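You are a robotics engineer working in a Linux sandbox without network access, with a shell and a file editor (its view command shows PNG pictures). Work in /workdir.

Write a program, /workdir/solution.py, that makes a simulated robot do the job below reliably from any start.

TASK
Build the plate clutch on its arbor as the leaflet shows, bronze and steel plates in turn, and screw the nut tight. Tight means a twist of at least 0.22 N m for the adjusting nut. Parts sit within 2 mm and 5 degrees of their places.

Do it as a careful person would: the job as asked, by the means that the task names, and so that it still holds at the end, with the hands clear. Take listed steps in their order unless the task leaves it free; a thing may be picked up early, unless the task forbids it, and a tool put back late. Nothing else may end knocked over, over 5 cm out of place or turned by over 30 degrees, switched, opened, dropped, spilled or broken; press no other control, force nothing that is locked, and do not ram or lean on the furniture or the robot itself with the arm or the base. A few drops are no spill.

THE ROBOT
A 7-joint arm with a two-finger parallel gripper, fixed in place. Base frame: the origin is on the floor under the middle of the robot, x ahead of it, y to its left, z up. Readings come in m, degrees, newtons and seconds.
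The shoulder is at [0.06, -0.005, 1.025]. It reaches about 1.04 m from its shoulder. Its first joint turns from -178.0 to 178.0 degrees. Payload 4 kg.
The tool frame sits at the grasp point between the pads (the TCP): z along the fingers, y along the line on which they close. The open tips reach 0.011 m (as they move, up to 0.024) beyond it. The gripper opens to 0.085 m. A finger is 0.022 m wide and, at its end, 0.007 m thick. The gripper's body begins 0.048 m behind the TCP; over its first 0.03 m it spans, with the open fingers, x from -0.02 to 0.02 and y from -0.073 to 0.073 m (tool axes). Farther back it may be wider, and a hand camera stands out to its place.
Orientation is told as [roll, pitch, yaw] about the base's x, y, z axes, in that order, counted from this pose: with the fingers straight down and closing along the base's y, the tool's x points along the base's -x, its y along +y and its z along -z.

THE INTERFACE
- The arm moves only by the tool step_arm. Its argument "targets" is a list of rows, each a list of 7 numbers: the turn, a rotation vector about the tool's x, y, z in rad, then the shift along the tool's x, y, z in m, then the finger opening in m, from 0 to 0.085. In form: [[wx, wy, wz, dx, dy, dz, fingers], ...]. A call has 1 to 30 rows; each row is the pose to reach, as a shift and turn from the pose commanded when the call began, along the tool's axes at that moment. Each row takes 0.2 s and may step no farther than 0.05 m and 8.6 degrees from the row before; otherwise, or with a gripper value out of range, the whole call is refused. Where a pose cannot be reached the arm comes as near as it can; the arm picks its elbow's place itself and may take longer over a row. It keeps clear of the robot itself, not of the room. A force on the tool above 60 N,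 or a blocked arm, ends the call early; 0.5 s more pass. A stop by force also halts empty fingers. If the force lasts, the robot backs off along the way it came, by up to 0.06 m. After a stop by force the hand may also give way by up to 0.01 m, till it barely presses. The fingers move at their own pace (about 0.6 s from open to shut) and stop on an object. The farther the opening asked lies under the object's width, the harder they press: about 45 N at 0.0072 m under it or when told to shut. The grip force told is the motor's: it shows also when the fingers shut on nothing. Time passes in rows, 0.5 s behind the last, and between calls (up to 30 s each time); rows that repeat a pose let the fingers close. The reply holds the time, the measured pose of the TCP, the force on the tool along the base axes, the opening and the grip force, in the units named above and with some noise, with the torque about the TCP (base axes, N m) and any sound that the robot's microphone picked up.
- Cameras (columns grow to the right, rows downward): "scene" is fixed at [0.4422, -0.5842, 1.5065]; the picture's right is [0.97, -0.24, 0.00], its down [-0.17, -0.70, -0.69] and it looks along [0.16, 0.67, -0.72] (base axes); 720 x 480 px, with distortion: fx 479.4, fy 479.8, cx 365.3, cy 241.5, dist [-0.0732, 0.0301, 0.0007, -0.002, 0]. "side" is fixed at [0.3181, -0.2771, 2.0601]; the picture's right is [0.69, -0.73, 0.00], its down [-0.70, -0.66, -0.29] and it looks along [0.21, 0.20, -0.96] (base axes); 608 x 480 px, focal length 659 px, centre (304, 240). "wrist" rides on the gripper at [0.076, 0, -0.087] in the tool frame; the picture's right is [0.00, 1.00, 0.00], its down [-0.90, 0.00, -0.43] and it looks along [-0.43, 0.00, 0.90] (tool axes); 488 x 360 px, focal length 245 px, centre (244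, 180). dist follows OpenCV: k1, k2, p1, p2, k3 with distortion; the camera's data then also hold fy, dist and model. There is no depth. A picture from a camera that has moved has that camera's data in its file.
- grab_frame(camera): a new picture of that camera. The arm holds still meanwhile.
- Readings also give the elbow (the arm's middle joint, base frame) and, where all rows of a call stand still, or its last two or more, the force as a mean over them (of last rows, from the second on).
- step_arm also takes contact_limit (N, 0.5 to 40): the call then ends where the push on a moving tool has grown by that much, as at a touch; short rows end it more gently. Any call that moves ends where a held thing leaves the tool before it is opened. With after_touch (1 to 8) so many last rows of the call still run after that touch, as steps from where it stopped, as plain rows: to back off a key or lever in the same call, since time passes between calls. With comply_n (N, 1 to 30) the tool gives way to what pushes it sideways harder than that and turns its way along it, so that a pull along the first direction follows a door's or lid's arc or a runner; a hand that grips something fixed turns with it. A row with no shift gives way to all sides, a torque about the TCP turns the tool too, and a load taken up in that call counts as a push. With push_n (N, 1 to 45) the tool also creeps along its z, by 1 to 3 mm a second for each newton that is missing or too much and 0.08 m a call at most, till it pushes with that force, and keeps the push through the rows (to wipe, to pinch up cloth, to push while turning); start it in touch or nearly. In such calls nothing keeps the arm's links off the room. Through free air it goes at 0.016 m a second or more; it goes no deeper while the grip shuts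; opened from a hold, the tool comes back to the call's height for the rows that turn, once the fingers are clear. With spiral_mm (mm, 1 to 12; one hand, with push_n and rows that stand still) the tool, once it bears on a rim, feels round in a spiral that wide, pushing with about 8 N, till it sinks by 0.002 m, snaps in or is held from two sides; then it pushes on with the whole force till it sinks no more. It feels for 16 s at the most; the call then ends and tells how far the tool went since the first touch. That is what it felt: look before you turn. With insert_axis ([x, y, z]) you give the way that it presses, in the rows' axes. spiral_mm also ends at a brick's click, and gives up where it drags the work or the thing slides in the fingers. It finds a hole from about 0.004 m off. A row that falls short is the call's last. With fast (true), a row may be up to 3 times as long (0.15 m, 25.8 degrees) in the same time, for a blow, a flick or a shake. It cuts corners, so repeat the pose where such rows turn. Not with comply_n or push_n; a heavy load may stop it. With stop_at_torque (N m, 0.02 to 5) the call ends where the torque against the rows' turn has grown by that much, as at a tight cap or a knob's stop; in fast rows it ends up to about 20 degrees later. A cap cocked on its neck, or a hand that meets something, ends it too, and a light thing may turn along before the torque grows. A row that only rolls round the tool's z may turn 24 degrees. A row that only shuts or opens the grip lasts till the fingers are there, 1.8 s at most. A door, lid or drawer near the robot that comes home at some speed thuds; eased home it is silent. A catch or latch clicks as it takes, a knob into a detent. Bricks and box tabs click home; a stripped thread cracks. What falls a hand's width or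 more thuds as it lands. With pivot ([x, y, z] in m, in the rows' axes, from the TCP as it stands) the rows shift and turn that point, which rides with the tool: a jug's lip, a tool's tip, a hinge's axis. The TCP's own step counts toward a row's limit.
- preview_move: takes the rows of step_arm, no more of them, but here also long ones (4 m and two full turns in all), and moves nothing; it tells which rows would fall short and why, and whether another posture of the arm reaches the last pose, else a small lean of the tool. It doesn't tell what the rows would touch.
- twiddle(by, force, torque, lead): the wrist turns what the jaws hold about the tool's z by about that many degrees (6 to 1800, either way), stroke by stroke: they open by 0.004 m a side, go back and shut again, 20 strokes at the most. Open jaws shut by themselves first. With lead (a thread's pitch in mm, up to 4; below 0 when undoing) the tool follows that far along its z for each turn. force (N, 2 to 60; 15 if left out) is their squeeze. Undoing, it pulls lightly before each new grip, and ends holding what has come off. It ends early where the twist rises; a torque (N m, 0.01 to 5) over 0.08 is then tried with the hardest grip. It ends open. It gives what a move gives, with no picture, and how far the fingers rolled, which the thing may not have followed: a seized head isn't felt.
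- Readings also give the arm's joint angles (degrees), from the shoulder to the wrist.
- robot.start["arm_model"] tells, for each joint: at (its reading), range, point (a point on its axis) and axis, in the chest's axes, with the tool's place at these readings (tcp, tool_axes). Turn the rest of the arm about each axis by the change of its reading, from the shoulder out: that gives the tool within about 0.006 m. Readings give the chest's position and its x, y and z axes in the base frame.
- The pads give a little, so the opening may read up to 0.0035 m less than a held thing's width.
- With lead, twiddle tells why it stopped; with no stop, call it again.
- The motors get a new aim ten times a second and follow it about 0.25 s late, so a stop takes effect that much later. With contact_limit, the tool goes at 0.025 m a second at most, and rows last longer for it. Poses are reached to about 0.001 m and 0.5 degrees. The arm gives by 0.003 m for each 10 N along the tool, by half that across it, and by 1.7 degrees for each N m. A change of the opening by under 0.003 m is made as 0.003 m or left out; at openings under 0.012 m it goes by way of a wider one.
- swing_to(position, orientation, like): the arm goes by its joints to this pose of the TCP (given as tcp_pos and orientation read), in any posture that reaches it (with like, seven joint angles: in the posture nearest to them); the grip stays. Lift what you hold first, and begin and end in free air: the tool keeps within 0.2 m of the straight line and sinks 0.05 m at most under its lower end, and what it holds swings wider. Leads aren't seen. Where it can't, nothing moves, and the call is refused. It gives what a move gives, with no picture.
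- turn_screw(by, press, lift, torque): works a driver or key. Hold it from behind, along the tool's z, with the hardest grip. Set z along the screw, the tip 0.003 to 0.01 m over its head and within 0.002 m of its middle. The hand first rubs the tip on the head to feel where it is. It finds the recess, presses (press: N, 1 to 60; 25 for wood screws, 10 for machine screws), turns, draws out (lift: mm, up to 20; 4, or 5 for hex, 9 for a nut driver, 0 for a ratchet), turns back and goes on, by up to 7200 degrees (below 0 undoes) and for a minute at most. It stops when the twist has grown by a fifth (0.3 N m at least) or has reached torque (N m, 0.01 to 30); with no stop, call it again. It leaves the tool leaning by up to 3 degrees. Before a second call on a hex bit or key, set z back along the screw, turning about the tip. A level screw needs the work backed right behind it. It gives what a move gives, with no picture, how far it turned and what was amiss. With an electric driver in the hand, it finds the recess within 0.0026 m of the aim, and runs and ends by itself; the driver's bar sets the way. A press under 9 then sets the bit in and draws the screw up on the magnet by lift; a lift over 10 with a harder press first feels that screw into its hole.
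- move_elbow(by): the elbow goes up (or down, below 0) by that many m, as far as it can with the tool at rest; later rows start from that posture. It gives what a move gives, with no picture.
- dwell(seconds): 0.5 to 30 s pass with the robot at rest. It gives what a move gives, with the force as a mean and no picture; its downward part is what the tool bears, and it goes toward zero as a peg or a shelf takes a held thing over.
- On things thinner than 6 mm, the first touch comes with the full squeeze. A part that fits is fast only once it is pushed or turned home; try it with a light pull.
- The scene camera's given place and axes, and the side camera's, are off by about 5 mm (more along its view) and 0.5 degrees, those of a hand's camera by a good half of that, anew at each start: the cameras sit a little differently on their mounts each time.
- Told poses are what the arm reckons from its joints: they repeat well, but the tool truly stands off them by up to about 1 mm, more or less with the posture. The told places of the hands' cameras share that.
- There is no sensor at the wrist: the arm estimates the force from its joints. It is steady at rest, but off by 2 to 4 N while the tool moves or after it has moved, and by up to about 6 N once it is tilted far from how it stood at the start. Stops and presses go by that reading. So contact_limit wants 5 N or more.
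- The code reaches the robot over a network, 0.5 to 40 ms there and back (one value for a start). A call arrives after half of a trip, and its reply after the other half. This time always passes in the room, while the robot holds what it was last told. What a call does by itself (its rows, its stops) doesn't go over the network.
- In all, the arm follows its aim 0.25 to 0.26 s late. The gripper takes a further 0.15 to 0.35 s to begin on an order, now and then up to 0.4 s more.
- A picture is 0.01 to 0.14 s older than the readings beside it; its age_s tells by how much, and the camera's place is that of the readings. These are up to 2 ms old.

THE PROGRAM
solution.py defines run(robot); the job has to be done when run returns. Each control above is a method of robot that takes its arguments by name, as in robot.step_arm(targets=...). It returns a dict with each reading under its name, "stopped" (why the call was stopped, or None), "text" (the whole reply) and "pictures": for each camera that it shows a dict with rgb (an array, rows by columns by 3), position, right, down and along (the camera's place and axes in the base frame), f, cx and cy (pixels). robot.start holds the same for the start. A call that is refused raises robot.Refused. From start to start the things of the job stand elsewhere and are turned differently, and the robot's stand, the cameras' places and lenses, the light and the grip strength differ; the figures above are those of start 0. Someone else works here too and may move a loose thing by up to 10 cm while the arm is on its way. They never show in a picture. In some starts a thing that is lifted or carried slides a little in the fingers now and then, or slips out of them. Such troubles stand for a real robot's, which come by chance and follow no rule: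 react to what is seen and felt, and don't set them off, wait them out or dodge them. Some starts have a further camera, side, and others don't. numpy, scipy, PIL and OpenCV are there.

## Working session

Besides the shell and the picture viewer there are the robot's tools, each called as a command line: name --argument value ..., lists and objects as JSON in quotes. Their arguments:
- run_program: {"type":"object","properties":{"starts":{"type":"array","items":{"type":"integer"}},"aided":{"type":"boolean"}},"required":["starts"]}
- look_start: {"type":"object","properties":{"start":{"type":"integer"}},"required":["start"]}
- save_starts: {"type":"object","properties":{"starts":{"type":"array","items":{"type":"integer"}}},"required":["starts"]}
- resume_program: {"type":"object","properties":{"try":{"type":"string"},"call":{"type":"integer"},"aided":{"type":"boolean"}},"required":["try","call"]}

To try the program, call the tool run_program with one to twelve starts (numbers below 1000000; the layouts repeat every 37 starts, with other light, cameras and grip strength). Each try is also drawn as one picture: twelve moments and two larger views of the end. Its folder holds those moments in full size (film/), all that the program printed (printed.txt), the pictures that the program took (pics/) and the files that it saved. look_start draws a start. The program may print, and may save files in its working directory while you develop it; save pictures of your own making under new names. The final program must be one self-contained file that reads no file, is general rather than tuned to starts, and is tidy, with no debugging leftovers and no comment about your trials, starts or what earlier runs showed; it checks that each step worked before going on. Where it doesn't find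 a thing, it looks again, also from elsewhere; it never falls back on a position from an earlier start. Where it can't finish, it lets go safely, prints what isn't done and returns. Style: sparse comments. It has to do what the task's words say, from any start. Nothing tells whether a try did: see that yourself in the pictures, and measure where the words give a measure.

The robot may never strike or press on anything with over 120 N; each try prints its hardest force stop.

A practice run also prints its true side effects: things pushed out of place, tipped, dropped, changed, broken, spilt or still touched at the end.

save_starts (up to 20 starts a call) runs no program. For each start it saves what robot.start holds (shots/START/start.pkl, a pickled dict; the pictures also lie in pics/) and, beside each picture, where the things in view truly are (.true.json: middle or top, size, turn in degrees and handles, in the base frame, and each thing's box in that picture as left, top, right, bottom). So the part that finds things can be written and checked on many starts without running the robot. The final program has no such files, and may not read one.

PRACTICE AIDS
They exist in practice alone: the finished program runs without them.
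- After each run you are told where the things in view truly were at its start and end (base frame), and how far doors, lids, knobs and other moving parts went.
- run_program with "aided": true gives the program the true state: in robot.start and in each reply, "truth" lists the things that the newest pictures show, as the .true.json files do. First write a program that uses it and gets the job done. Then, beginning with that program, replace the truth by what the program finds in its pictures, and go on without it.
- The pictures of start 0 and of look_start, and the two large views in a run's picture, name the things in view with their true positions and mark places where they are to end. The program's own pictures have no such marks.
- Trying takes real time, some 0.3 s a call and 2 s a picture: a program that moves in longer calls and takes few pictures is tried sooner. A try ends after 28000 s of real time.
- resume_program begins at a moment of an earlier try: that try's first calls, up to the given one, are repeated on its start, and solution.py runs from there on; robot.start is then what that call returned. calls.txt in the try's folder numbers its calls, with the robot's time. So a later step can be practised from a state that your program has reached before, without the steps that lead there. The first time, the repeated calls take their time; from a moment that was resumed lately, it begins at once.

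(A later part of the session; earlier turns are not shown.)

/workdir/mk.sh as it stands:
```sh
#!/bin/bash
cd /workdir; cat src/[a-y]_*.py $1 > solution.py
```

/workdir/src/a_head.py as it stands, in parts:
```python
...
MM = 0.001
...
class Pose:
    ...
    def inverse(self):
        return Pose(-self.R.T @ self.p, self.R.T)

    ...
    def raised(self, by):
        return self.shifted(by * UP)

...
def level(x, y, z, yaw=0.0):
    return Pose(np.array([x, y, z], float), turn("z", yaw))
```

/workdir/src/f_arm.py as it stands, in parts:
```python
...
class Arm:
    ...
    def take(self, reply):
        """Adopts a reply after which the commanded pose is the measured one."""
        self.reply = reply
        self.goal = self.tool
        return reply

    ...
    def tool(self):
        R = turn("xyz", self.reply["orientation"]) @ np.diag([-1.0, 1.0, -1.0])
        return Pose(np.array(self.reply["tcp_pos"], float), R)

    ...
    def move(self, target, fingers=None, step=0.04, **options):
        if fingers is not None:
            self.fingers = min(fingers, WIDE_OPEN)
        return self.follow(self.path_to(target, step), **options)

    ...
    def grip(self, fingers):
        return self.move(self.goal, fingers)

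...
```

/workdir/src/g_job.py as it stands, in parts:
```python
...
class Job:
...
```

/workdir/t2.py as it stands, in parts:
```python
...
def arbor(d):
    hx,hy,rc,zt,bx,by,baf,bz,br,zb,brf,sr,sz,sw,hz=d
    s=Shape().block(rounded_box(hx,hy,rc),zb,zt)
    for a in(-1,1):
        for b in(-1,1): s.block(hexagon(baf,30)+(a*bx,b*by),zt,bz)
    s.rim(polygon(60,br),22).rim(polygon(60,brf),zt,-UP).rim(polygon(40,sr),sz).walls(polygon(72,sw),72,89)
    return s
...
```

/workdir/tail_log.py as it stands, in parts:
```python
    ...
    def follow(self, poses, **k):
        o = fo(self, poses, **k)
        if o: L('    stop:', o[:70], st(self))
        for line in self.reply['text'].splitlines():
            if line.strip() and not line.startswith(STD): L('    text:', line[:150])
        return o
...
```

```bash
cd /workdir && cat src/b_shape.py src/c_view.py
```

```text
# ---------------------------------------------------------------- shapes (given in mm)

def polygon(corners, radius, start=0.0):
    a = np.radians(start + np.arange(corners) * 360 / corners)
    return radius * np.c_[np.cos(a), np.sin(a)]


def circle(radius):
    return polygon(int(np.clip(radius * 3, 24, 72)), radius)


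def hexagon(across_flats, start=0.0):
    return polygon(6, across_flats / np.sqrt(3), start)


def rounded_box(half_x, half_y, radius):
    arcs = polygon(16, radius)
    signs = [(1, 1), (-1, 1), (-1, -1), (1, -1)]
    return np.vstack([arcs[np.arange(4 * k, 4 * k + 5) % 16] + np.multiply(s, (half_x - radius, half_y - radius))
                      for k, s in enumerate(signs)])


def on_diagonals(outline):
    return [outline @ turn("z", 45 + 90 * k)[:2, :2].T for k in range(4)]


def notched_disc(radius, width, depth):
    edge = np.arcsin(width / 2 / radius)
    a = np.linspace(edge, np.pi / 2 - edge, 14)
    notch = [(radius - depth, -width / 2), (radius - depth, width / 2)]
    return np.vstack(on_diagonals(np.vstack([notch, radius * np.c_[np.cos(a), np.sin(a)]])))


class Shape:
    """Points on the edges of upright prisms, with the two faces that meet at each."""

    def __init__(self):
        self.rows = np.zeros((0, 14))
        self.groups = 0

    def add(self, points, tangent, face_a, face_b, outline_only=False):
        columns = [np.broadcast_to(v, points.shape) for v in (points * MM, tangent, face_a, face_b)]
        tags = np.broadcast_to([outline_only, self.groups], (len(points), 2))
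        self.rows = np.vstack([self.rows, np.hstack(columns + [tags])])

    def rim(self, outline, z, cap=UP, hole=False, outline_only=False):
        for a, b in zip(outline, np.roll(outline, -1, axis=0)):
            count = max(1, round(np.linalg.norm(b - a) / 1.8))
            share = (np.arange(count)[:, None] + 0.5) / count
            tangent = unit(np.r_[b - a, 0])
            wall = np.cross(tangent, UP) * (-1 if hole else 1)
            self.add(np.c_[a + share * (b - a), np.full(count, z)], tangent, cap, wall, outline_only)
        self.groups += 1
        return self

    def walls(self, outline, low, high):
        heights = np.arange(low + 1.5, high - 1, 1.8)
        faces = unit(np.cross(np.c_[np.roll(outline, -1, axis=0) - outline, np.zeros(len(outline))], UP))
        for corner, a, b in zip(outline, np.roll(faces, 1, axis=0), faces):
            self.add(np.c_[np.tile(corner, (len(heights), 1)), heights], UP, a, b, a @ b > 0.8)
        self.groups += 1
        return self

    def ring(self, outline, bore, height, foot=None):
        self.rim(outline, height).rim(bore, height, hole=True)
        return self if foot is None else self.rim(outline, foot, -UP).walls(outline, foot, height)

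    def block(self, outline, low, high):
        return self.rim(outline, high, outline_only=True).rim(outline, low, -UP, outline_only=True)

    def moved(self, pose):
        directions = self.rows[:, 3:12].reshape(-1, 3, 3) @ pose.R.T
        self.rows = np.hstack([pose(self.rows[:, :3]), directions.reshape(-1, 9), self.rows[:, 12:]])
        return self

    def seen_from(self, eye):
        sight = unit(eye - self.rows[:, :3])
        a, b = ((sight * self.rows[:, k:k + 3]).sum(1) for k in (6, 9))
        return self.rows[np.where(self.rows[:, 12] > 0, a * b < 0, np.maximum(a, b) > 0.15)]


def arbor_shape():
    shape = Shape().block(rounded_box(41.2, 51.5, 5.5), 4, 7.6)
    for corner in [(34, 44), (-34, 44), (-34, -44), (34, -44)]:
        shape.block(hexagon(9.2, 30) + corner, 7.6, 12)
    shape.rim(circle(24), 22).rim(circle(26.8), 7.6, -UP)
    return shape.rim(polygon(40, 4), 90.7).walls(polygon(72, 4.9), 72, 89)


def drum_shape():
    shape = Shape().ring(circle(28.9), circle(9.1), 12, 0)
    for prong in on_diagonals(np.array([(24.1, -4.4), (28.7, -4.4), (28.7, 4.4), (24.1, 4.4)])):
        shape.walls(prong, 14, 41)
    return shape


def toppled_hub_shape():
    outline = hexagon(21.8, 30)
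    shape = Shape().rim(outline, 15.6).rim(outline, -15.6, -UP).walls(outline, -15.6, 15.6)
    return shape.moved(Pose(11 * MM * UP, turn("y", 90)))


@dataclass(eq=False)
class Kind:
    name: str
    shape: Shape
    colour: str
    width: float        # across the fingers
    bore: float
    face: float         # height of the ring-shaped top face
    height: float
    grip_height: float  # where the pads take it
    entry: float        # height over the table at which it enters its closest fit on the arbor
    period: float       # degrees of symmetry; 0 when round
    grip_step: float    # degrees between the ways in which it may be gripped
    most_lean: float    # of the hand that puts it on the arbor


def kind(name, shape, colour, sizes, angles):
    return Kind(name, shape, colour, *np.multiply(sizes, MM), *angles)


ARBOR = arbor_shape()
WASHER = kind("washer", Shape().ring(circle(18.9), circle(8.7), 4), "brass", (38, 17, 4, 4, 2, 38), (0, 15, 28))
DRUM = kind("drum", drum_shape(), "dark", (58, 17, 12, 45, 6, 38), (90, 15, 20))
HUB = kind("hub", Shape().ring(hexagon(21.6), hexagon(13.6), 31, 1), "metal", (22, 14, 31, 32, 18, 69), (60, 60, 8))
TOPPLED_HUB = kind("toppled hub", toppled_hub_shape(), "metal", (24, 0, 22, 22, 11, 0), (180, 180, 90))
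BRONZE = kind("bronze plate", Shape().ring(notched_disc(29, 10.8, 5.7), circle(14), 4), "brass",
              (58, 28, 4, 4, 2, 71), (90, 90, 28))
STEEL = kind("steel plate", Shape().ring(circle(22.8), hexagon(23.5), 4), "metal", (46, 24, 4, 4, 2, 70), (60, 30, 15))
PRESSURE = kind("pressure plate", Shape().ring(circle(22.4), hexagon(24.2), 11, 0), "red",
                (46, 24, 11, 11, 6, 70), (60, 30, 15))
COLLAR = kind("thrust collar", Shape().ring(circle(18.9), circle(5.9), 4, 0), "dark", (38, 11, 4, 4, 2, 90), (0, 15, 28))
NUT = kind("adjusting nut", Shape().ring(circle(16.7), circle(5.5), 15, 4), "metal", (34, 11, 15, 15, 8, 90), (0, 15, 0))


# ---------------------------------------------------------------- the hand (tool frame)

def tip_reach(opening):
    return MM * np.interp(opening / MM, [0, 22, 34, 46, 58, 66.5, 85], [24.6, 24.5, 23.4, 22, 19.7, 17.4, 11.1])


def slab(half_x, profile):
    return MM * np.array([(x, y, z) for x in (-half_x, half_x) for y, z in profile])


def box(x, half_y, z):
    return MM * np.array([(i, j, k) for i in x for j in (-half_y, half_y) for k in z])


HOUSINGS = [box((20, 100), 25, (-80, -115)), box((-55, 45), 45, (-80, -200)), box((-90, 90), 45, (-135, -175))]


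def hand_solids(opening):
    """Corners of convex pieces that cover the fingers, their links and the palm."""
    y, z = opening / 2 / MM, tip_reach(opening) / MM
    pad = slab(11.5, [(y - 0.5, z), (y + 7.5, z), (y + 10, z - 40), (y - 0.5, z - 40)])
    links = slab(20, [(y + 3, z - 36), (y + 13, z - 33), (y + 28, z - 54), (62, -90), (20, -95), (8, -72)])
    palm = slab(20, [(-40, -48), (40, -48), (40, -95), (-40, -95)])
    return [pad, pad * (1, -1, 1), links, links * (1, -1, 1), palm]


# ---------------------------------------------------------------- pictures and edge fitting

def lookup(image, uv):
    flat = uv.reshape(-1, uv.shape[-2], 2).astype(np.float32)
    values = cv2.remap(image, flat, None, cv2.INTER_LINEAR)
    return values.reshape(uv.shape[:-1] + image.shape[2:])


def gradients(image):
    smooth = cv2.GaussianBlur(image, (0, 0), 0.6)
    return (cv2.Scharr(smooth, -1, 1, 0) / 32, cv2.Scharr(smooth, -1, 0, 1) / 32,
            1.5 + 0.025 * smooth.mean(2))


def edge_field(gx, gy, floor):
    """Edge direction as a doubled angle, of length 1 on a clear edge and 0 on a plain surface."""
    xx, yy, xy = (gx * gx).sum(2), (gy * gy).sum(2), (gx * gy).sum(2)
    return np.dstack([xx - yy, 2 * xy]) / (xx + yy + 6 * floor ** 2)[..., None]


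def doubled(normal):
    return np.stack([normal[..., 0] ** 2 - normal[..., 1] ** 2, 2 * normal[..., 0] * normal[..., 1]], -1)


def colour_masks(rgb):
    """Sorts the pixels by colour, with the green table top as the reference for the camera's cast."""
    smooth = cv2.GaussianBlur(rgb, (0, 0), 0.8) + 3
    red, blue = np.log(smooth[..., 0] / smooth[..., 1]), np.log(smooth[..., 2] / smooth[..., 1])
    light = smooth.mean(2)
    table = (red + blue < -0.26) & (abs(red - blue) < 0.4) & (light > 25)
    table_light = 90
    if table.sum() > 2000:
        red, blue = red - np.median(red[table]) - 0.24, blue - np.median(blue[table]) - 0.19
        table_light = np.median(light[table])
    grey = (abs(red - 0.04) < 0.12) & (abs(blue + 0.09) < 0.14)
    masks = dict(green=(red < -0.12) & (blue < -0.07) & (blue > -0.4) & (light > 20),
                 blue=(blue > 0.12) & (red < 0), red=(red > 0.15) & (red + blue > 0),
                 brass=(blue < -0.18) & (red > -0.06) & (red + blue < -0.1) & (light > 0.8 * table_light),
                 metal=grey & (light > 0.7 * table_light), dark=grey & (light < 1.2 * table_light))
    return {name: mask.astype(np.float32) for name, mask in masks.items()}


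class View:
    """A wrist picture. `mount` is the correction to the camera's told place, shared by all views."""

    def __init__(self, picture, mount, hand):
        axes = np.array([picture["right"], picture["down"], picture["along"]]).T
        self.told = Pose(np.array(picture["position"], float), Rotation.from_matrix(axes).as_matrix())
        self.mount = mount
        self.focal = picture["f"]
        self.centre = np.array([picture["cx"], picture["cy"]]) - 0.5
        self.rgb = picture["rgb"].astype(np.float32)
        self.clear = np.zeros(self.rgb.shape[:2], np.float32)
        self.clear[3:-3, 3:-3] = 1
        for solid in hand:
            self.hide(solid)
        self.gx, self.gy, self.floor = gradients(self.rgb)
        self.edges = edge_field(self.gx, self.gy, self.floor) * self.clear[..., None]
        self.colours = colour_masks(self.rgb)

    @property
    def camera(self):
        return self.told.nudged(self.mount)

    def project(self, points, camera=None):
        local = (camera or self.camera).inverse()(points)
        return local[..., :2] / np.maximum(local[..., 2:], 0.01) * self.focal + self.centre

    def on_plane(self, uv, z):
        camera = self.camera
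        rays = np.c_[(np.atleast_2d(uv) - self.centre) / self.focal, np.ones(np.size(uv) // 2)] @ camera.R.T
        return camera.p + rays * (z - camera.p[2]) / np.minimum(rays[:, 2:], -0.3)

    def hide(self, corners):
        outline = cv2.convexHull(np.round(self.project(corners)).astype(np.int32))
        cv2.fillConvexPoly(self.clear, outline, 0)

    def trace(self, shape, pose):
        """The shape's visible edge points, their places in the picture and their normals there."""
        rows = shape.seen_from(pose.inverse()(self.camera.p))
        uv = self.project(pose(rows[:, :3]))
        along = unit(self.project(pose(rows[:, :3] + 1e-4 * rows[:, 3:6])) - uv)
        return rows, uv, along[:, ::-1] * (1, -1)

    def offsets(self, uv, normal, reach):
        """Distance along each normal to the nearest clear edge, and a weight for it."""
        steps = np.arange(-reach - 1, reach + 1.01, 0.5)
        line = uv[:, None] + steps[:, None] * normal[:, None]
        gx, gy = lookup(self.gx, line), lookup(self.gy, line)
        nx, ny = normal.T[:, :, None, None]
        across = np.linalg.norm(gx * nx + gy * ny, axis=2)
        along = np.linalg.norm(gx * ny - gy * nx, axis=2)
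        left, middle, right = across[:, :-2], across[:, 1:-1], across[:, 2:]
        quality = (across ** 2 / (across ** 2 + 4 * along ** 2 + 6 * lookup(self.floor, line) ** 2 + 1e-6))[:, 1:-1]
        merit = np.sqrt(middle) * quality * (middle >= left) * (middle > right) * np.exp(-(steps[1:-1] / reach) ** 2)
        best = np.arange(len(uv)), merit.argmax(1)
        bend = np.minimum(left[best] - 2 * middle[best] + right[best], -1e-6)
        distance = steps[1:-1][best[1]] + np.clip(0.25 * (left[best] - right[best]) / bend, -0.25, 0.25)
        return distance, quality[best] * (merit[best] > 0) * (lookup(self.clear, uv) > 0.9)

    def support(self, shape, pose):
        """How well the picture bears out the shape there, and the share of its edges in sight."""
        _, uv, normal = self.trace(shape, pose)
        distance, weight = self.offsets(uv, normal, 1.5)
        shown = lookup(self.clear, uv) > 0.9
        return (weight * np.exp(-distance ** 2 / 1.5)).sum() / max(shown.sum(), 20), shown.mean()


def refine(views, shape, pose, slack, mount_slack=None, reaches=(3, 2.5, 2, 1.5, 1.5), axes=None):
    """Fits a pose, and with mount_slack the camera's mount too, to the edges in the views.

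    slack holds the likely shifts and turns, along the given axes or else the shape's own.
    """
    mount = views[0].mount
    frame = Pose(pose.p, pose.R if axes is None else axes)
    inner = frame.inverse() @ pose
    sigma = np.r_[slack, np.zeros(6) if mount_slack is None else mount_slack]
    free = np.flatnonzero(sigma)
    x = np.r_[np.zeros(6), mount]
    for reach in reaches:
        system, wanted = [np.diag(1 / sigma[free])], [-x[free] / sigma[free]]
        for view in views:
            rows, uv, normal = view.trace(shape, frame.nudged(x) @ inner)
            distance, weight = view.offsets(uv, normal, reach)
            weight = np.sqrt(weight / (1 + (2.5 * distance / reach) ** 2)) / 0.8
            points = inner(rows[:, :3])
            moved = [view.project(frame.nudged(y)(points), view.told.nudged(y[6:])) - uv
                     for y in x + 1e-5 * np.eye(12)[free]]
            system.append(((np.array(moved) * normal).sum(2) / 1e-5 * weight).T)
            wanted.append(distance * weight)
        x[free] += np.linalg.lstsq(np.vstack(system), np.concatenate(wanted), rcond=None)[0]
        mount[:] = x[6:]
    return frame.nudged(x) @ inner
```

```bash
cd /workdir && cat src/d_find.py src/e_plan.py; ls runs | tail -12; cat lg.py sh.py
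```

```text
# ---------------------------------------------------------------- finding parts

CLOSE_UP_OFFSET = np.array([0.3 * MM, 0.0, 0.0])  # edges seen at a slant between the fingers appear too near


@dataclass(eq=False)
class Sighting:
    kind: Kind
    pose: Pose
    score: float


def best_shift(view, shape, poses, span):
    """The pose, slid sideways in the picture by up to span pixels, whose edges fit best."""
    steps = np.arange(-span, span + 0.5)
    shifts = np.stack(np.meshgrid(steps, steps), -1).reshape(-1, 1, 2)
    found = []
    for pose in poses:
        _, uv, normal = view.trace(shape, pose)
        scores = (lookup(view.edges, uv + shifts) * doubled(normal)).sum(2).mean(1)
        found.append((scores.max(), pose, shifts[scores.argmax(), 0]))
    _, pose, shift = max(found, key=lambda f: f[0])
    middle = pose(shape.rows[:, :3].mean(0))
    return pose.shifted(view.on_plane(view.project(middle) + shift, middle[2])[0] - middle)


def judge(view, part, pose):
    """From 0 to 1: how well edges and colour show this kind of part at the pose."""
    support, shown = view.support(part.shape, pose)
    face = np.c_[polygon(24, (part.width + part.bore) / 4), np.full(24, part.face)]
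    uv = view.project(pose(face))
    clear = lookup(view.clear, uv)
    colour = (lookup(view.colours[part.colour], uv) * clear).sum() / max(clear.sum(), 6)
    return support * min(1.0, colour / 0.7) * min(1.0, shown / 0.6)


def settle(view, part, guess, span=3, yaws=None):
    """Fits a part that lies near the guess, at the same height and tilt."""
    if yaws is None:
        yaws = np.arange(0, part.period or 1, 5)
    pose = best_shift(view, part.shape, [guess @ level(0, 0, 0, yaw) for yaw in yaws], span)
    pose = refine([view], part.shape, pose, [2 * MM, 2 * MM, 0, 0, 0, 0.1 * bool(part.period)],
                  reaches=(2, 1.5, 1.5), axes=np.eye(3))
    return Sighting(part, pose, judge(view, part, pose))


def locate(views, part, near):
    """Fits a part at any height from two views; it is taken to lie flat unless a tilt fits clearly better."""
    face = np.array([0, 0, part.face])
    found = []
    for tilt in np.vstack([[(0, 0)], polygon(6, 0.2), polygon(8, 0.45)]):
        guess = Pose(near, spin(np.r_[tilt, 0]))
        fits = [settle(view, part, guess, 16, np.arange(0, part.period or 1, 10)) for view in views]
        rays = [unit(fit.pose(face) - view.camera.p) for fit, view in zip(fits, views)]
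        across = [np.eye(3) - np.outer(ray, ray) for ray in rays]
        middle = np.linalg.solve(sum(across), sum(a @ view.camera.p for a, view in zip(across, views)))
        R = max(fits, key=lambda fit: fit.score).pose.R
        slack = [2 * MM] * 3 + [0.1 * tilt.any()] * 2 + [0.15 * bool(part.period)]
        pose = refine(views, part.shape, Pose(middle - R @ face, R), slack)
        score = np.mean([judge(view, part, pose) for view in views])
        found.append(Sighting(part, pose, score - 0.08 * tilt.any() - pose.tilt / 500))
    return max(found, key=lambda seen: seen.score)


def fit_in_hand(view, part, tool, expected):
    """The part in the tool's frame. It may have slid across the pads and, less likely, along them or swung."""
    pinch = Pose(expected((0, 0, part.grip_height)))
    shifts = MM * np.array([(x, y, 0) for x in np.arange(-12, 12.1, 0.75) for y in (-0.6, 0, 0.6)]) @ tool.R.T

    def rough(sink, swing):
        pose = tool @ pinch @ Pose(sink * MM * UP, turn("y", swing)) @ pinch.inverse() @ expected
        rows, _, normal = view.trace(part.shape, pose)
        scores = (lookup(view.edges, view.project(pose(rows[:, :3]) + shifts[:, None])) * doubled(normal)).sum((1, 2))
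        return scores.max() / np.sqrt(len(rows)), pose.shifted(shifts[scores.argmax()])

    def fine(pose, sink, swing):
        yaws = wrap(np.arange(0, part.period or 1, 5), part.period or 1)
        pose = best_shift(view, part.shape, [pose @ level(0, 0, 0, yaw) for yaw in yaws], 0)
        pose = refine([view], part.shape, pose, [2 * MM, MM, sink, 0.003, swing, 0.08 * bool(part.period)], axes=tool.R)
        evidence = view.support(part.shape, pose)[0] * np.sqrt(len(view.trace(part.shape, pose)[0]))
        return evidence, Sighting(part, tool.inverse() @ pose, judge(view, part, pose))

    evidence, plain = fine(rough(0, 0)[1], 0.1 * MM, 0.003)
    others = sorted((rough(sink, swing) for sink in range(-6, 9, 2) for swing in range(-28, 29, 7)), key=lambda f: -f[0])
    better, other = max((fine(pose, MM, 0.05) for _, pose in others[:4]), key=lambda f: f[0])
    change = plain.pose.inverse() @ other.pose
    seen = other if better > 1.15 * evidence and (np.linalg.norm(change.p) > 2.3 * MM or change.tilt > 4) else plain
    return Sighting(part, seen.pose.shifted(CLOSE_UP_OFFSET), seen.score)


def face_kernels(part, scale):
    """Filters that answer to the rims and to the colour of a part's top face, seen from straight above."""
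    rows = part.shape.rows[part.shape.rows[:, 13] < 2]
    half = int(np.hypot(*rows[:, :2].T).max() * scale) + 2
    rims = np.zeros((2 * half + 1, 2 * half + 1, 2), np.float32)
    weight = 1 / np.bincount(rows[:, 13].astype(int))[rows[:, 13].astype(int)] / 2
    yaws = np.arange(0, 360, 15)
    for yaw in yaws:
        R = turn("z", yaw)[:2, :2]
        column, row = (np.round(rows[:, :2] @ R.T * scale).astype(int) + half).T
        np.add.at(rims, (row, column), -doubled(rows[:, 3:5] @ R.T) * weight[:, None] / len(yaws))
    radius = np.hypot(*np.mgrid[-half:half + 1, -half:half + 1]) / scale
    face = ((radius > part.bore / 2 + MM) & (radius < part.width / 2 - MM)).astype(np.float32)
    return rims, face / face.sum()


def sweep(view, wanted, centre, radius, keep=5):
    """Searches a view, within radius of centre, for (kind, underside height) pairs."""
    eye, plane = view.camera.p, np.mean([z for _, z in wanted]) + 8 * MM
    height, width = view.clear.shape
    footprint = view.on_plane(np.array([(0, 30), (width, 30), (0, height), (width, height)]), plane)[:, :2]
    low = np.maximum.reduce([footprint.min(0), centre[:2] - radius - 0.05, eye[:2] - 0.4])
    high = np.minimum.reduce([footprint.max(0), centre[:2] + radius + 0.05, eye[:2] + 0.4])
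    if (high - low).min() < 0.05:
        return []
    x, y = np.meshgrid(np.arange(low[0], high[0], MM), np.arange(low[1], high[1], MM))
    grid = np.dstack([x, y, np.full_like(x, plane)])
    uv = view.project(grid)
    clear = lookup(view.clear, uv)
    edges = edge_field(*gradients(lookup(view.rgb, uv))) * (clear[..., None] > 0.9)
    found = []
    for part, z in wanted:
        zoom = (eye[2] - plane) / (eye[2] - z - part.face)
        rims, face = face_kernels(part, zoom / MM)
        score = sum(cv2.filter2D(edges[..., k].copy(), -1, rims[..., k].copy()) for k in (0, 1))
        score *= cv2.filter2D(lookup(view.colours[part.colour], uv) * clear, -1, face)
        peaks = np.argwhere((score == cv2.dilate(score, np.ones((13, 13)))) & (score > 0.1))
        for row, column in sorted(peaks, key=lambda peak: -score[tuple(peak)])[:keep]:
            spot = eye[:2] + (grid[row, column, :2] - eye[:2]) / zoom
            if np.linalg.norm(spot - centre[:2]) < radius:
                found.append(settle(view, part, level(*spot, z), 2 if part.bore else 11))
    return found


def spot_arbor(view, table):
    """The blue patch that looks most like the arbor's foot, with its score."""
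    blue = cv2.morphologyEx(view.colours["blue"] * view.clear, cv2.MORPH_CLOSE, np.ones((5, 5)))
    outlines, _ = cv2.findContours(blue.astype(np.uint8), cv2.RETR_EXTERNAL, cv2.CHAIN_APPROX_NONE)
    found = [(0.0, None)]
    for outline in outlines:
        patch = view.on_plane(outline[:, 0], table + 7 * MM)[:, :2] / MM
        middle, size, angle = cv2.minAreaRect(patch.astype(np.float32))
        if not (55 < min(size) < 110 and 75 < max(size) < 135):
            continue
        yaws = wrap(angle, 90) + np.add.outer([0, 90], [-6, -3, 0, 3, 6]).ravel()
        pose = best_shift(view, ARBOR, [level(*np.multiply(middle, MM), table, wrap(y, 180)) for y in yaws], 12)
        pose = refine([view], ARBOR, pose, [5 * MM, 5 * MM, 5 * MM, 0, 0, 0.05])
        support, shown = view.support(ARBOR, pose)
        found.append((support * shown, pose))
    return max(found, key=lambda f: f[0])


def calibrate(views, guess):
    """Finds the camera's mount and the arbor from views that are turned about the arbor."""
    fits = [refine([view], ARBOR, best_shift(view, ARBOR, [guess], 24), [5 * MM, 5 * MM, 3 * MM, 0, 0, 0.02])
            for view in views]
    system = np.vstack([np.c_[-view.told.R, np.eye(3)[:, :2]] for view in views])
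    wanted = np.concatenate([fit.p - (0, 0, guess.p[2]) for fit in fits])
    solution = np.linalg.lstsq(system, wanted, rcond=None)[0]
    views[0].mount[:3] += solution[:3]
    return refine(views, ARBOR, Pose(np.r_[solution[3:], guess.p[2]], guess.R), [2 * MM, 2 * MM, 1e-5, 0, 0, 0.02],
                  [4 * MM] * 3 + [0.008] * 3, reaches=(4, 3, 3, 2, 2, 1.5, 1.5, 1.5))


def agree(views, sightings):
    """Scores each sighting by all the views that show its place, and keeps the best on each spot."""
    kept = []
    for seen in sorted(sightings, key=lambda s: -s.score):
        if seen.score < 0.4 or any(overlap(seen, other) for other in kept):
            continue
        showing = [view for view in views if view.support(seen.kind.shape, seen.pose)[1] > 0.85]
        scores = sorted(settle(view, seen.kind, seen.pose, 3, [0]).score for view in showing)
        kept.append(Sighting(seen.kind, seen.pose, np.mean(scores[-2:] + [seen.score])))
    return sorted((seen for seen in kept if seen.score > 0.45), key=lambda s: -s.score)


def overlap(a, b):
    return np.linalg.norm((a.pose.p - b.pose.p)[:2]) < 0.4 * (a.kind.width + b.kind.width)


# ---------------------------------------------------------------- room for the hand

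SHOULDER = np.array([0.06, -0.005, 1.025])
WRIST_BEHIND_TCP = 0.3095
WRIST_NEAREST, WRIST_REACH = 0.32, 0.722
RIGHTING_LEANS = (48, -27)  # of the hand that takes a toppled hub, and that sets it on its end
BOARD_TOP = 10 * MM
CARRY_HEIGHT = 100 * MM
CELL = 3 * MM
LEVELS = MM * np.array([0, 5, 10, 16, 25, 40, 60, 80, 100, 125, 150, 180, 220])


def hand_axes(heading, lean=0.0):
    """At heading 0 the camera is on the far side; a lean above 0 points the fingers toward the camera's side."""
    return turn("z", heading) @ HAND_DOWN @ turn("y", lean)


def heading_of(R):
    return Pose(np.zeros(3), R @ HAND_DOWN).yaw


def bearing(point):
    return np.degrees(np.arctan2(point[1] - SHOULDER[1], point[0] - SHOULDER[0]))


def stretch(tool):
    return np.linalg.norm(tool.p - WRIST_BEHIND_TCP * tool.R[:, 2] - SHOULDER)


def in_reach(tool, lift):
    return WRIST_NEAREST < stretch(tool) and stretch(tool.raised(lift)) < WRIST_REACH


def apart(a, b):
    return np.linalg.norm(a[..., :2] - b[..., :2], axis=-1)


def lowest_tip(tool, opening):
    return tool(hand_solids(opening)[0])[:, 2].min()


class Terrain:
    """How high things may stand on the table: the space in front of any green pixel is empty."""

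    def __init__(self, views, centre):
        self.corner = centre - (0.42, 0.57, 0)
        x, y = np.mgrid[0:0.9:CELL, 0:1.14:CELL]
        self.cells = self.corner + np.dstack([x, y, 0 * x])
        self.height = np.full(x.shape, 0.3)
        greens = [cv2.morphologyEx(view.colours["green"] * view.clear, cv2.MORPH_OPEN, np.ones((3, 3))) for view in views]
        for height in LEVELS[::-1]:
            for view, green in zip(views, greens):
                self.height[lookup(green, view.project(self.cells + height * UP)) > 0.9] = height
        self.bare = self.height == 0
        self.height[np.cumsum(self.bare, axis=0) == 0] = 0
        self.height = np.minimum(self.height, np.maximum(ndimage.grey_opening(self.height, 7), 0.04))
        self.gaps = None

    def flatten(self, point, radius, height):
        near = apart(self.cells, point) < radius
        self.height[near] = np.minimum(self.height[near], height)
        self.gaps = None

    def surrounds(self, seen):
        """Whether the part stands in the open, unlike a print on the leaflet."""
        ring = abs(apart(self.cells, seen.pose.p) - seen.kind.width / 2 - 8 * MM) < CELL
        return ring.any() and (self.height[ring] <= BOARD_TOP).mean() > 0.3

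    def crowding(self, points, margins, posts):
        """0 where all points keep their margins, 1 where one touches. Posts are rows of x, y, radius, top."""
        if self.gaps is None:
            distance = ndimage.distance_transform_edt
            self.gaps = CELL * np.array([distance(self.height <= h) - distance(self.height > h) for h in LEVELS])
        z = points[:, 2] - margins + margins.min()
        layer = np.maximum(np.searchsorted(LEVELS, z - self.corner[2], "right") - 1, 0)
        index = np.c_[layer, (points - self.corner)[:, :2] / CELL]
        gap = ndimage.map_coordinates(self.gaps, index.T, order=1, mode="nearest")
        beside = np.where(z[:, None] > posts[:, 3], 1.0, apart(points[:, None], posts) - posts[:, 2])
        return max(0.0, (1 - np.minimum(gap, beside.min(1)) / margins).max())

    def free_spots(self, near, posts):
        """Roomy places on the bare table, each with its merit."""
        room = CELL * ndimage.distance_transform_edt(self.bare)
        for post in posts:
            room = np.minimum(room, apart(self.cells, post) - post[2])
        merit = np.minimum(room, 0.065) - 0.05 * apart(self.cells, near) - (apart(self.cells, SHOULDER) > 0.68)
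        cells, merit = self.cells[::8, ::8].reshape(-1, 3), merit[::8, ::8].ravel()
        return [(cells[k], merit[k]) for k in np.argsort(-merit)[:60]]


def hand_points(opening):
    """Points all over the hand, and the margin that each should keep."""
    points = []
    for solid in hand_solids(opening) + HOUSINGS:
        a, b = np.triu_indices(len(solid), 1)
        points += [solid] + [solid[a] + share * (solid[b] - solid[a]) for share in (0.2, 0.4, 0.6, 0.8)]
    points = np.vstack(points)
    return points, np.clip(3 * MM + 0.15 * (tip_reach(opening) - points[:, 2]), 3 * MM, 15 * MM)


def grasp_pose(seen, support, heading, lean):
    """The pads take the part by its sides and stay just off whatever it rests on."""
    R = hand_axes(heading, lean)
    contact = seen.pose((0, 0, seen.kind.grip_height)) + 10 * MM * R[2, 0] * R[:, 0]
    room = contact[2] - 11.5 * MM * R[2, 0] - support - 1.2 * MM
    return Pose(contact + R[:, 2] * (min(4.5 * MM, room / -R[2, 2]) - tip_reach(seen.kind.width)), R)


def best_lean(part):
    return RIGHTING_LEANS[0] if part is TOPPLED_HUB else 0


def plan_grasp(seen, support, terrain, posts, avoid):
    """The tool's pose and opening with the least lean and crowding, shunning the headings in avoid."""
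    part = seen.kind
    options = []
    for heading in wrap(seen.pose.yaw + np.arange(0, 360, part.grip_step), 360):
        for lean in range(0, 58, 3):
            tool = grasp_pose(seen, support, heading, lean)
            if abs(heading) < 125 and in_reach(tool, terrain.corner[2] + CARRY_HEIGHT - support):
                effort = abs(lean - best_lean(part)) / 8 + abs(heading) / 150 + 2 * (lean > part.most_lean)
                effort += 0.4 * (abs(wrap(heading - seen.pose.yaw, part.period or 1)) > 1)
                effort += 4 * abs(tool.R[:, 1] @ seen.pose.R[:, 2]) / np.sin(np.radians(20))
                effort += 3 * sum(abs(wrap(heading - bad, 180)) < 20 for bad in avoid)
                options.append((effort, tool))
    if not options:
        raise Trouble(f"the {part.name} is out of reach")
    shut = hand_points(part.width + 3 * MM)
    hands = [(part.width + play, hand_points(part.width + play), risk) for play, risk in [(16 * MM, 0), (9 * MM, 0.6)]]
    best = (np.inf, None, None)
    for effort, tool in sorted(options, key=lambda option: option[0]):
        if effort > best[0]:
            break
        for opening, opened, risk in hands:
            crowding = max(terrain.crowding(tool(points), margins, posts) for points, margins in (shut, opened))
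            best = min(best, (effort + risk + 3 * crowding * (1 + crowding), tool, opening), key=lambda b: b[0])
    return best[1:]



def plan_rest(hold, terrain, posts, near):
    """A place on the table where the held part can be set down as it is held and taken again at the best lean."""
    part = hold.kind
    points, margins = hand_points(part.width + 12 * MM)
    options = []
    for spot, merit in terrain.free_spots(near, posts):
        for heading in (0, 45, -45, 90, -90):
            place = level(*spot, heading - heading_of(hold.pose.R.T))
            cost = abs(heading) / 300 - 60 * merit
            for tool in (place @ hold.pose.inverse(),
                         grasp_pose(Sighting(part, place, 1.0), spot[2], heading, best_lean(part))):
                cost += 9 * (not in_reach(tool, CARRY_HEIGHT)) + 3 * terrain.crowding(tool(points), margins, posts)
            options.append((cost, place))
    return min(options, key=lambda option: option[0])[1]


def righted(hold):
    """The toppled hub in the fingers, described as the standing hub that it becomes when the hand leans back."""
    R = hand_axes(0, RIGHTING_LEANS[1]).T @ turn("z", 30)
    return Sighting(HUB, Pose(hold.pose((0, 0, TOPPLED_HUB.grip_height)) - R[:, 2] * HUB.height / 2, R), hold.score)
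025_start14
025_start15
025_start16
025_start17
025_start18
025_start19
025_start20
025_start21
025_start22
026_start22
027_start22
028_start22
import sys,re,glob
import numpy as np
sinks=[]
for d in sorted(glob.glob(f'/workdir/runs/{sys.argv[1]}_start*')):
    print('==',d.split('/')[-1]); cur=''; press=[]; tw=[]; grip=''
    for l in open(d+'/log.txt'):
        l=l.rstrip()
        if l.startswith('INSTALL'): cur=l[8:14]; continue
        if l.startswith('      by'): continue
        if l.startswith('  idle'): press.append(l.strip()); continue
        if l.startswith('    sink'):
            v=[float(x) for x in re.findall(r'-?\d+\.\d+',l)]; sinks.append(v)
            if 'False' in l and max(map(abs,v[:2]))<.75 or cur=='adjust': continue
        if not l.startswith(' ') and ' grip ' in l:
            grip=l.split(' grip ')[1].split()[0]
            if float(l.split('score ')[1][:4])<.5: print(l[:110])
            continue
        if l.startswith('  press'): press.append('%s/%s/%s'%(l.split()[2],l.split()[4],l.split()[6])); continue
        if l.startswith('  twiddle'): tw.append(l.split()[1]+('' if 'None' in l else '!' if 'torque asked' in l else '?'+l[10:70])); continue
        if l.startswith('survey'):
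            if l.count('(')!=13 or ' 12 ' not in l[:11]: print(l[:50],l.count('('))
            continue
        if 'changed by as much' in l or 'left the tool' in l and cur=='adjust' and tw: continue
        if l.startswith('  grip'):
            v=[float(x) for x in re.findall(r'-?\d+\.\d+',l)]
            if 'KEPT' not in l and v[0]>.5 and max(map(abs,v[1:4]))<2 and max(map(abs,v[4:6]))<4 and (len(v)<10 or max(map(abs,v[7:10]))<1.6): continue
        if l.startswith('  inspect') and 'None' not in l and float(l.split('(')[1][:4].rstrip(', '))>.43: continue
        if l.startswith('  lower True'):
            h,s=float(l.split()[3]),float(l.split()[5])
            if h<s+6: continue
        print(cur,re.sub(r'np.float64|stopped in |; the comm.*? t(?=\d)',' ',l.strip())[:150])
    print('grip',grip,'twiddle',*tw,'press',*press)

S=np.array(sinks); print('sink sd',S[abs(S[:,2])<1.5].std(0).round(2),'mean',S[abs(S[:,2])<1.5].mean(0).round(2))
exec(open('dev.py').read())
d=loadrun(sys.argv[1]); ims=[]
for i in sys.argv[2:]:
    v=mkview(d['pics'][int(i)],d['mount']); ims.append(label(raw(v),i))
sheet(ims,min(3,len(ims)),'v/a.png')
```

```bash
cd /workdir && for r in 026 027 028; do echo == $r; cat runs/${r}_start22/printed.txt | cut -c1-260; done; grep -h twiddle runs/025_start*/log.txt | cut -c1-200; tail -30 runs/025_start22/calls.txt | cut -c1-200
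```

```text
== 026
start 431.9 [624.5   9.9 854.9] [0.1, 0.0, 179.8] [0.3, 0.8, -3.0] 0.0339 -0.6 stopped in row 3: the force on the tool changed by as much as was asked; the commanded pose now lies on the row's line, as far along as the tool got ["joints allow a turn about the 
    [([0.625, 0.01, 0.836], -169.0, 0)]
tw 440.9 [625.   10.8 856.1] [0.3, 0.0, -0.2] [-1.1, -1.6, 2.2] 0.0508 -155.4 None ['fingers rolled: 180.0', 'strokes: 2']
    [([0.625, 0.01, 0.836], 9.0, 0)]
tw 466.1 [624.7   9.7 856.1] [-0.2, -0.1, -0.4] [0.6, -0.3, 1.1] 0.0508 -156.0 None ['fingers rolled: 180.0', 'strokes: 3']
    [([0.625, 0.01, 0.835], -171.0, 0)]
tw 491.3 [624.6   9.8 855.6] [0.1, 0.1, -0.3] [-0.9, 1.2, 0.9] 0.0508 -156.1 None ['fingers rolled: 180.0', 'strokes: 3']
    [([0.625, 0.01, 0.834], 9.0, 0)]
== 027
clock: 455.0
tcp_pos: [0.623, 0.0102, 0.8576]
orientation: [-0.7, -0.2, 169.4]
ft_force: [-1.2, 0.1, 3.4]
mean force: [-1.19, 0.08, 3.33]
moment: [-0.28, -0.16, 0.12]
opening: 0.0
gripper_force: 26.8
joint angles: [1.9, 44.0, 2.5, 76.6, -2.9, 59.4, -9.1]
elbow: [0.353, 0.0041, 1.327]
chest position: [0.0001, 0.0001, 1.0248]
chest axes: [[1.0, 0.0, 0.0], [0.0, 1.0, 0.0], [0.0, 0.0, 1.0]]
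fingers rolled: 190.0
strokes: 2
stopped: the grip shut on nothing
== 028
start [624.5   9.9 854.9] 0 0.1 [0.3, 0.8, -3.0] [-0.15, -0.17, 0.07] 0.0339 stopped in row 3: the force on the tool changed by as much as was asked; the commanded pose now lies on the row's line, as far along as the tool got [([0.625, 0.01, 0.836], -169.0, 0)
turn [624.2  10.1 856.6] -38 0.5 [-0.1, 1.4, 0.0] [-0.16, 0.0, 0.02] 0.0339 None [([0.625, 0.01, 0.837], 152.0, 2)] []
turn [624.5  10.6 856.3] -76 0.1 [-0.2, 1.3, -0.7] [-0.17, -0.03, 0.11] 0.0339 None [([0.625, 0.01, 0.837], 114.0, 2)] []
turn [624.9  11.  856.8] -115 0.1 [1.1, 1.5, -0.6] [-0.12, -0.27, 0.15] 0.0336 None [([0.625, 0.01, 0.837], 76.0, 1)] []
turn [625.5  10.2 856.8] -152 0.4 [2.7, -0.8, 0.1] [-0.02, -0.28, -0.01] 0.0336 None [([0.625, 0.01, 0.837], 38.0, 1)] []
turn [625.6   9.7 855.6] 170 0.5 [6.4, 0.5, 0.7] [-0.4, 0.1, 0.12] 0.0336 None [([0.625, 0.01, 0.836], 0.0, 0)] []
open [625.6   9.7 855.6] 170 0.5 [0.2, 1.2, 1.6] [-0.26, 0.21, 0.11] 0.042 None [([0.625, 0.01, 0.836], 0.0, 0)] []
back [623.9  10.8 856.1] -130 0.2 [-0.3, 0.6, 0.4] [-0.07, -0.08, 0.08] 0.042 None [([0.625, 0.01, 0.836], 0.0, 0)] []
back [624.3  11.3 855.9] -70 0.3 [-0.7, -0.7, 0.0] [0.03, -0.27, -0.1] 0.042 None [([0.625, 0.01, 0.836], 0.0, 0)] []
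back [624.8  10.8 855.6] -10 0.4 [-0.8, 0.7, -1.0] [-0.22, -0.23, 0.03] 0.042 None [([0.625, 0.01, 0.836], 0.0, 0)] []
back [624.1   9.8 855.6] 50 0.3 [-0.7, -0.3, 0.3] [-0.09, 0.01, 0.11] 0.042 None [([0.625, 0.01, 0.836], 0.0, 0)] []
back [623.7  10.3 855.9] 110 0.3 [-1.0, 0.1, 0.6] [0.02, -0.16, 0.1] 0.042 None [([0.625, 0.01, 0.836], 0.0, 0)] []
back [624.2  10.2 855.9] 170 0.3 [-2.0, 0.8, 1.2] [-0.19, -0.2, -0.02] 0.042 None [([0.625, 0.01, 0.836], 0.0, 0)] []
shut [624.2   9.9 855.9] 170 0.2 [-1.7, 0.7, 1.4] [-0.2, -0.11, -0.01] 0.0336 None [([0.625, 0.01, 0.836], 0.0, 0)] []
turn [624.6  10.6 855.4] 110 0.5 [-0.3, -1.0, 1.9] [0.05, -0.26, 0.13] 0.0339 None [([0.625, 0.01, 0.836], -60.0, 0)] []
turn [625.4  10.8 854.9] 50 0.4 [1.9, -0.3, 0.8] [0.05, -0.24, 0.14] 0.0339 None [([0.625, 0.01, 0.835], -120.0, 0)] []
turn [625.7   9.5 855. ] -10 0.6 [2.2, -0.7, 0.6] [-0.15, -0.18, 0.07] 0.0336 None [([0.625, 0.01, 0.835], 180.0, 0)] []
turn [624.9   9.4 855.3] -70 0.4 [1.5, -3.3, 1.3] [-0.05, -0.26, 0.05] 0.0339 None [([0.625, 0.01, 0.835], 120.0, 0)] []
turn [624.5   9.6 855.1] -130 0.2 [0.3, -1.8, 0.1] [-0.18, -0.23, 0.13] 0.0339 None [([0.625, 0.01, 0.835], 60.0, 0)] []
turn [624.2   9.9 854.8] 170 0.3 [2.1, -1.6, 2.3] [-0.23, -0.2, 0.1] 0.0339 None [([0.625, 0.01, 0.834], 0.0, 0)] []
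  twiddle 720.0 None t512 p[675.6, 60.1, 853.0] h180 l1 F[-1.0, -2.2, 0.0] o50.8
  twiddle 710.0 None t574 p[675.4, 60.2, 849.5] h-170 l0 F[-0.9, -2.8, 1.5] o50.8
  twiddle 540.0 None t636 p[675.4, 60.7, 845.4] h-170 l0 F[-1.1, -2.4, -0.1] o50.8
  twiddle 1.0 the twist at the wrist rose to the torque asked for t660 p[675.0, 60.0, 844.8] h9 l0 F[-2.6, -1.4, -0.4] o50.8
  twiddle 720.0 None t522 p[675.0, -89.5, 851.1] h-180 l1 F[-0.1, -2.4, 0.5] o51.1
  twiddle 730.0 None t584 p[675.1, -89.7, 848.6] h170 l1 F[0.8, -1.7, 1.0] o51.1
  twiddle 424.0 the twist at the wrist rose to the torque asked for t638 p[675.3, -89.9, 847.8] h-48 l1 F[1.2, -1.7, 1.3] o50.9
  twiddle 720.0 None t566 p[524.3, 209.8, 852.2] h-180 l0 F[-0.1, 2.3, -2.1] o51.2
  twiddle 720.0 None t627 p[524.6, 210.1, 849.0] h-180 l1 F[0.3, 1.0, -0.8] o51.2
  twiddle 418.0 it turns too hard, or the strokes slip, at about 0.28 N m t683 p[524.4, 210.4, 847.7] h-76 l0 F[0.8, 0.8, -0.7] o51.2
  twiddle 720.0 None t497 p[624.7, 60.5, 852.9] h180 l1 F[0.5, -0.6, 0.1] o50.8
  twiddle 720.0 None t558 p[624.8, 60.3, 850.1] h180 l0 F[0.2, 0.6, 0.2] o50.8
  twiddle 540.0 None t619 p[624.1, 59.6, 849.8] h179 l0 F[1.1, -1.3, 1.1] o51.3
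  twiddle 416.0 None t682 p[625.3, 59.8, 849.7] h-58 l1 F[0.5, -0.9, 0.4] o51.3
  twiddle 535.0 None t767 p[625.3, 59.4, 850.5] h-64 l1 F[0.1, -0.4, 0.4] o51.3
  twiddle 120.0 the twist at the wrist rose to the torque asked for t796 p[625.5, 59.9, 850.4] h-9 l0 F[-0.3, -1.8, 0.3] o50.8
  twiddle 720.0 None t520 p[675.5, -90.8, 852.9] h-180 l1 F[-0.7, 0.4, 1.1] o51.2
  twiddle 730.0 None t582 p[675.2, -90.7, 850.9] h171 l1 F[-0.3, 0.2, 1.6] o51.2
  twiddle 418.0 the twist at the wrist rose to the torque asked for t637 p[675.5, -90.9, 849.3] h-73 l0 F[-1.4, 0.4, 2.2] o50.8
  twiddle 720.0 None t519 p[574.9, 159.8, 853.5] h-179 l1 F[2.8, -0.8, 0.4] o50.7
  twiddle 720.0 None t580 p[575.0, 159.8, 851.7] h-179 l0 F[2.0, -0.6, 1.2] o50.7
  twiddle 426.0 the twist at the wrist rose to the torque asked for t639 p[575.4, 159.7, 849.8] h-78 l0 F[1.1, -0.1, 0.5] o50.7
  twiddle 720.0 None t532 p[574.7, -90.4, 850.6] h-0 l1 F[0.1, 0.5, 1.1] o50.8
  twiddle 750.0 None t594 p[575.2, -90.3, 847.6] h-30 l0 F[1.1, -1.1, 2.1] o50.8
  twiddle 424.0 the twist at the wrist rose to the torque asked for t648 p[574.9, -89.9, 846.4] h115 l0 F[0.9, -1.0, 0.6] o50.8
  twiddle 720.0 None t519 p[675.1, -89.9, 852.1] h180 l0 F[-0.1, -0.6, 0.8] o50.8
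  twiddle 730.0 None t580 p[674.7, -89.7, 850.8] h170 l1 F[0.1, -0.2, 0.3] o50.8
  twiddle 446.0 the twist at the wrist rose to the torque asked for t637 p[675.4, -87.3, 850.1] h-107 l0 F[1.2, -1.5, 1.8] o50.8
  twiddle 720.0 None t480 p[625.4, -89.2, 851.2] h-180 l1 F[-2.2, 0.5, 0.8] o50.8
  twiddle 740.0 None t541 p[624.9, -89.1, 848.9] h160 l0 F[-2.0, 2.2, 0.3] o50.8
  twiddle 410.0 the twist at the wrist rose to the torque asked for t597 p[625.6, -89.7, 847.2] h-74 l1 F[0.0, 1.3, 0.2] o50.0
  twiddle 190.0 the grip shut on nothing t455 p[626.0, 25.6, 867.9] h-10 l3 F[-0.5, 1.9, 0.5] o11.9
  twiddle 0.0 the grip shut on nothing t459 p[624.5, 9.6, 868.9] h-10 l0 F[0.0, 0.0, 1.4] o0.0
411 488.6 s grab_frame
412 490.1 s step_arm
413 490.2 s grab_frame
414 492.3 s step_arm
415 492.3 s grab_frame
416 494.5 s step_arm
417 494.5 s grab_frame
418 496.1 s step_arm
419 496.1 s grab_frame
420 501.8 s step_arm
421 501.9 s grab_frame
422 504.4 s step_arm
423 504.4 s grab_frame
424 505.9 s step_arm
425 505.9 s grab_frame
426 508.3 s step_arm
427 508.3 s grab_frame
428 510.9 s step_arm
429 510.9 s grab_frame
430 512.4 s step_arm
431 512.5 s grab_frame
432 520.1 s step_arm
433 520.1 s grab_frame
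434 522.2 s step_arm
435 522.2 s grab_frame
436 523.4 s step_arm
437 523.4 s grab_frame
438 524.7 s step_arm
439 524.8 s grab_frame
440 526.7 s step_arm
```

```bash
cd /workdir && cat ed.py && cat > tail_t.py <<'EOF'

def run(robot):
    job = Job(robot); arm = job.arm; arm.fingers = 0
    job.arbor = level(0.6247, 0.0100, 0.74)
    def nut(tag):
        r = robot.grab_frame(camera='wrist'); a = arm.reply
        print(tag, a['clock'], np.round(arm.tool.p*1000,1), a['joint angles'][-1], round(arm.tool.tilt,1), a['ft_force'], a['moment'], a['opening'], a['stopped'], [(t['centre'], t['yaw'], t['tilt']) for t in r['truth'] if t['name']=='adjusting nut'])
    def swivel(roll):
        angle = roll - arm.reply["joint angles"][-1]
        axis, start = Pose(job.arbor.p), arm.goal
        poses = [axis @ level(0, 0, 0, a) @ axis.inverse() @ start for a in np.linspace(0, angle, int(abs(angle) / 8) + 2)[1:]]
        arm.follow(poses, push_n=5)
        arm.take(arm.reply)
    nut('start')
    for r in (90, 185, 90, 0, -90, -185):
        swivel(r); nut('sw')
    print(arm.reply['text'])
    print(arm.move(arm.goal.raised(8*MM), step=MM, contact_limit=10)); nut('pull')
    arm.grip(.05); nut('open')
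EOF
./mk.sh tail_t.py
```

```text
def sub(p,old,new,n=1):
    p='/workdir/src/'+p; s=open(p).read(); assert old in s,(p,old); open(p,'w').write(s.replace(old,new,n))
def between(p,a,b,new):
    p='/workdir/src/'+p; s=open(p).read(); i=s.index(a); j=s.index(b,i+1) if b else len(s); open(p,'w').write(s[:i]+new+s[j:])
```

resume_program --try "025_start22" --call 380 --aided true

```text
start 22: the program ran to its end; ended at 454 s after 17 calls; force stops 0; side effects: none; picture: runs/029_start22/film.png
truly, at the start (base frame, m): clutch washer middle [0.488, 0.28, 0.761], turned -90.0 degrees; clutch drum middle [0.463, 0.193, 0.762], turned -38.0 degrees; clutch hub middle [0.651, -0.065, 0.756], turned -10.0 degrees; bronze clutch plate middle [0.58, 0.3, 0.761], turned -90.0 degrees; steel clutch plate middle [0.58, -0.19, 0.761], turned -73.0 degrees; bronze clutch plate middle [0.58, 0.208, 0.761], turned -68.0 degrees; steel clutch plate middle [0.58, -0.275, 0.761], turned -39.0 degrees; bronze clutch plate middle [0.672, 0.3, 0.761], turned -46.0 degrees; steel clutch plate middle [0.67, -0.19, 0.761], turned -5.0 degrees; bronze clutch plate middle [0.672, 0.208, 0.761], turned -24.0 degrees; pressure plate middle [0.735, -0.238, 0.745], turned 173.0 degrees; thrust collar middle [0.67, -0.275, 0.761], turned -90.0 degrees; adjusting nut middle [0.542, -0.117, 0.747], turned -169.0 degrees
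truly, at the end (base frame, m): clutch drum middle [0.625, 0.01, 0.788], turned -1.0 degrees; bronze clutch plate middle [0.626, 0.009, 0.788], turned -90.0 degrees; bronze clutch plate middle [0.626, 0.01, 0.78], turned -90.0 degrees; bronze clutch plate middle [0.625, 0.009, 0.804], turned -90.0 degrees; bronze clutch plate middle [0.625, 0.01, 0.796], turned -90.0 degrees; pressure plate middle [0.625, 0.01, 0.811], turned 150.0 degrees; thrust collar middle [0.625, 0.01, 0.819], turned -90.0 degrees; adjusting nut middle [0.625, 0.01, 0.834], turned -7.0 degrees; clutch leaflet middle [0.88, 0.076, 0.873], turned -82.0 degrees
start 431.9 [624.5   9.9 854.9] -0.6 0.1 [0.3, 0.8, -3.0] [-0.15, -0.17, 0.07] 0.0339 stopped in row 3: the force on the tool changed by as much as was asked; the commanded pose now lies on the row's line, as far along as the tool got [([0.625, 0.01, 0.836], -169.0, 0)]
sw 434.8 [624.6   9.9 854.9] 76.7 0.3 [-1.2, -0.9, 4.5] [-0.22, -0.2, 0.2] 0.0339 None [([0.625, 0.01, 0.836], -79.0, 0)]
sw 438.2 [625.1  10.3 855.1] 171.1 0.1 [-2.2, -0.9, 4.7] [-0.16, -0.21, 0.11] 0.0339 None [([0.625, 0.01, 0.836], 30.0, 0)]
sw 440.9 [624.9   9.7 854.9] 100.2 0.1 [-0.8, -0.2, 4.6] [-0.31, -0.02, 0.28] 0.0339 None [([0.625, 0.01, 0.836], -52.0, 0)]
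sw 444.1 [624.5   9.9 854.5] 14.8 0.2 [-1.9, -0.4, 3.4] [-0.06, -0.15, 0.06] 0.0339 None [([0.625, 0.01, 0.835], -152.0, 0)]
sw 447.4 [624.8  10.4 853.7] -74.7 0.1 [1.7, -0.2, 3.8] [-0.16, -0.25, 0.16] 0.0339 None [([0.625, 0.01, 0.835], 103.0, 0)]
sw 450.8 [625.1  10.  853.3] -170.8 0.1 [2.9, -1.2, 3.1] [0.14, -0.12, 0.21] 0.0339 None [([0.625, 0.01, 0.834], -7.0, 0)]
clock: 450.8
tcp_pos: [0.6251, 0.01, 0.8533]
orientation: [-0.1, 0.0, -17.8]
ft_force: [2.9, -1.2, 3.1]
moment: [0.14, -0.12, 0.21]
opening: 0.0339
gripper_force: 35.2
joint angles: [25.7, 51.7, 49.4, 77.5, -39.7, 68.6, -170.8]
elbow: [0.3639, 0.138, 1.2819]
joints allow a turn about the tool's z of: [10.0, -360.0]
chest position: [0.0001, 0.0001, 1.0248]
chest axes: [[1.0, 0.0, 0.0], [0.0, 1.0, 0.0], [0.0, 0.0, 1.0]]
stopped in row 9: the force on the tool changed by as much as was asked; the commanded pose now lies on the row's line, as far along as the tool got
pull 453.3 [625.1  10.  853.3] -170.9 0.1 [0.0, -1.0, 2.0] [0.15, -0.18, 0.14] 0.0339 stopped in row 9: the force on the tool changed by as much as was asked; the commanded pose now lies on the row's line, as far along as the tool got [([0.625, 0.01, 0.834], -7.0, 0)]
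open 454.4 [624.4  10.  853.9] -170.7 0.4 [-2.1, -0.7, 0.4] [0.04, -0.34, 0.05] 0.05 None [([0.625, 0.01, 0.834], -7.0, 0)]
```

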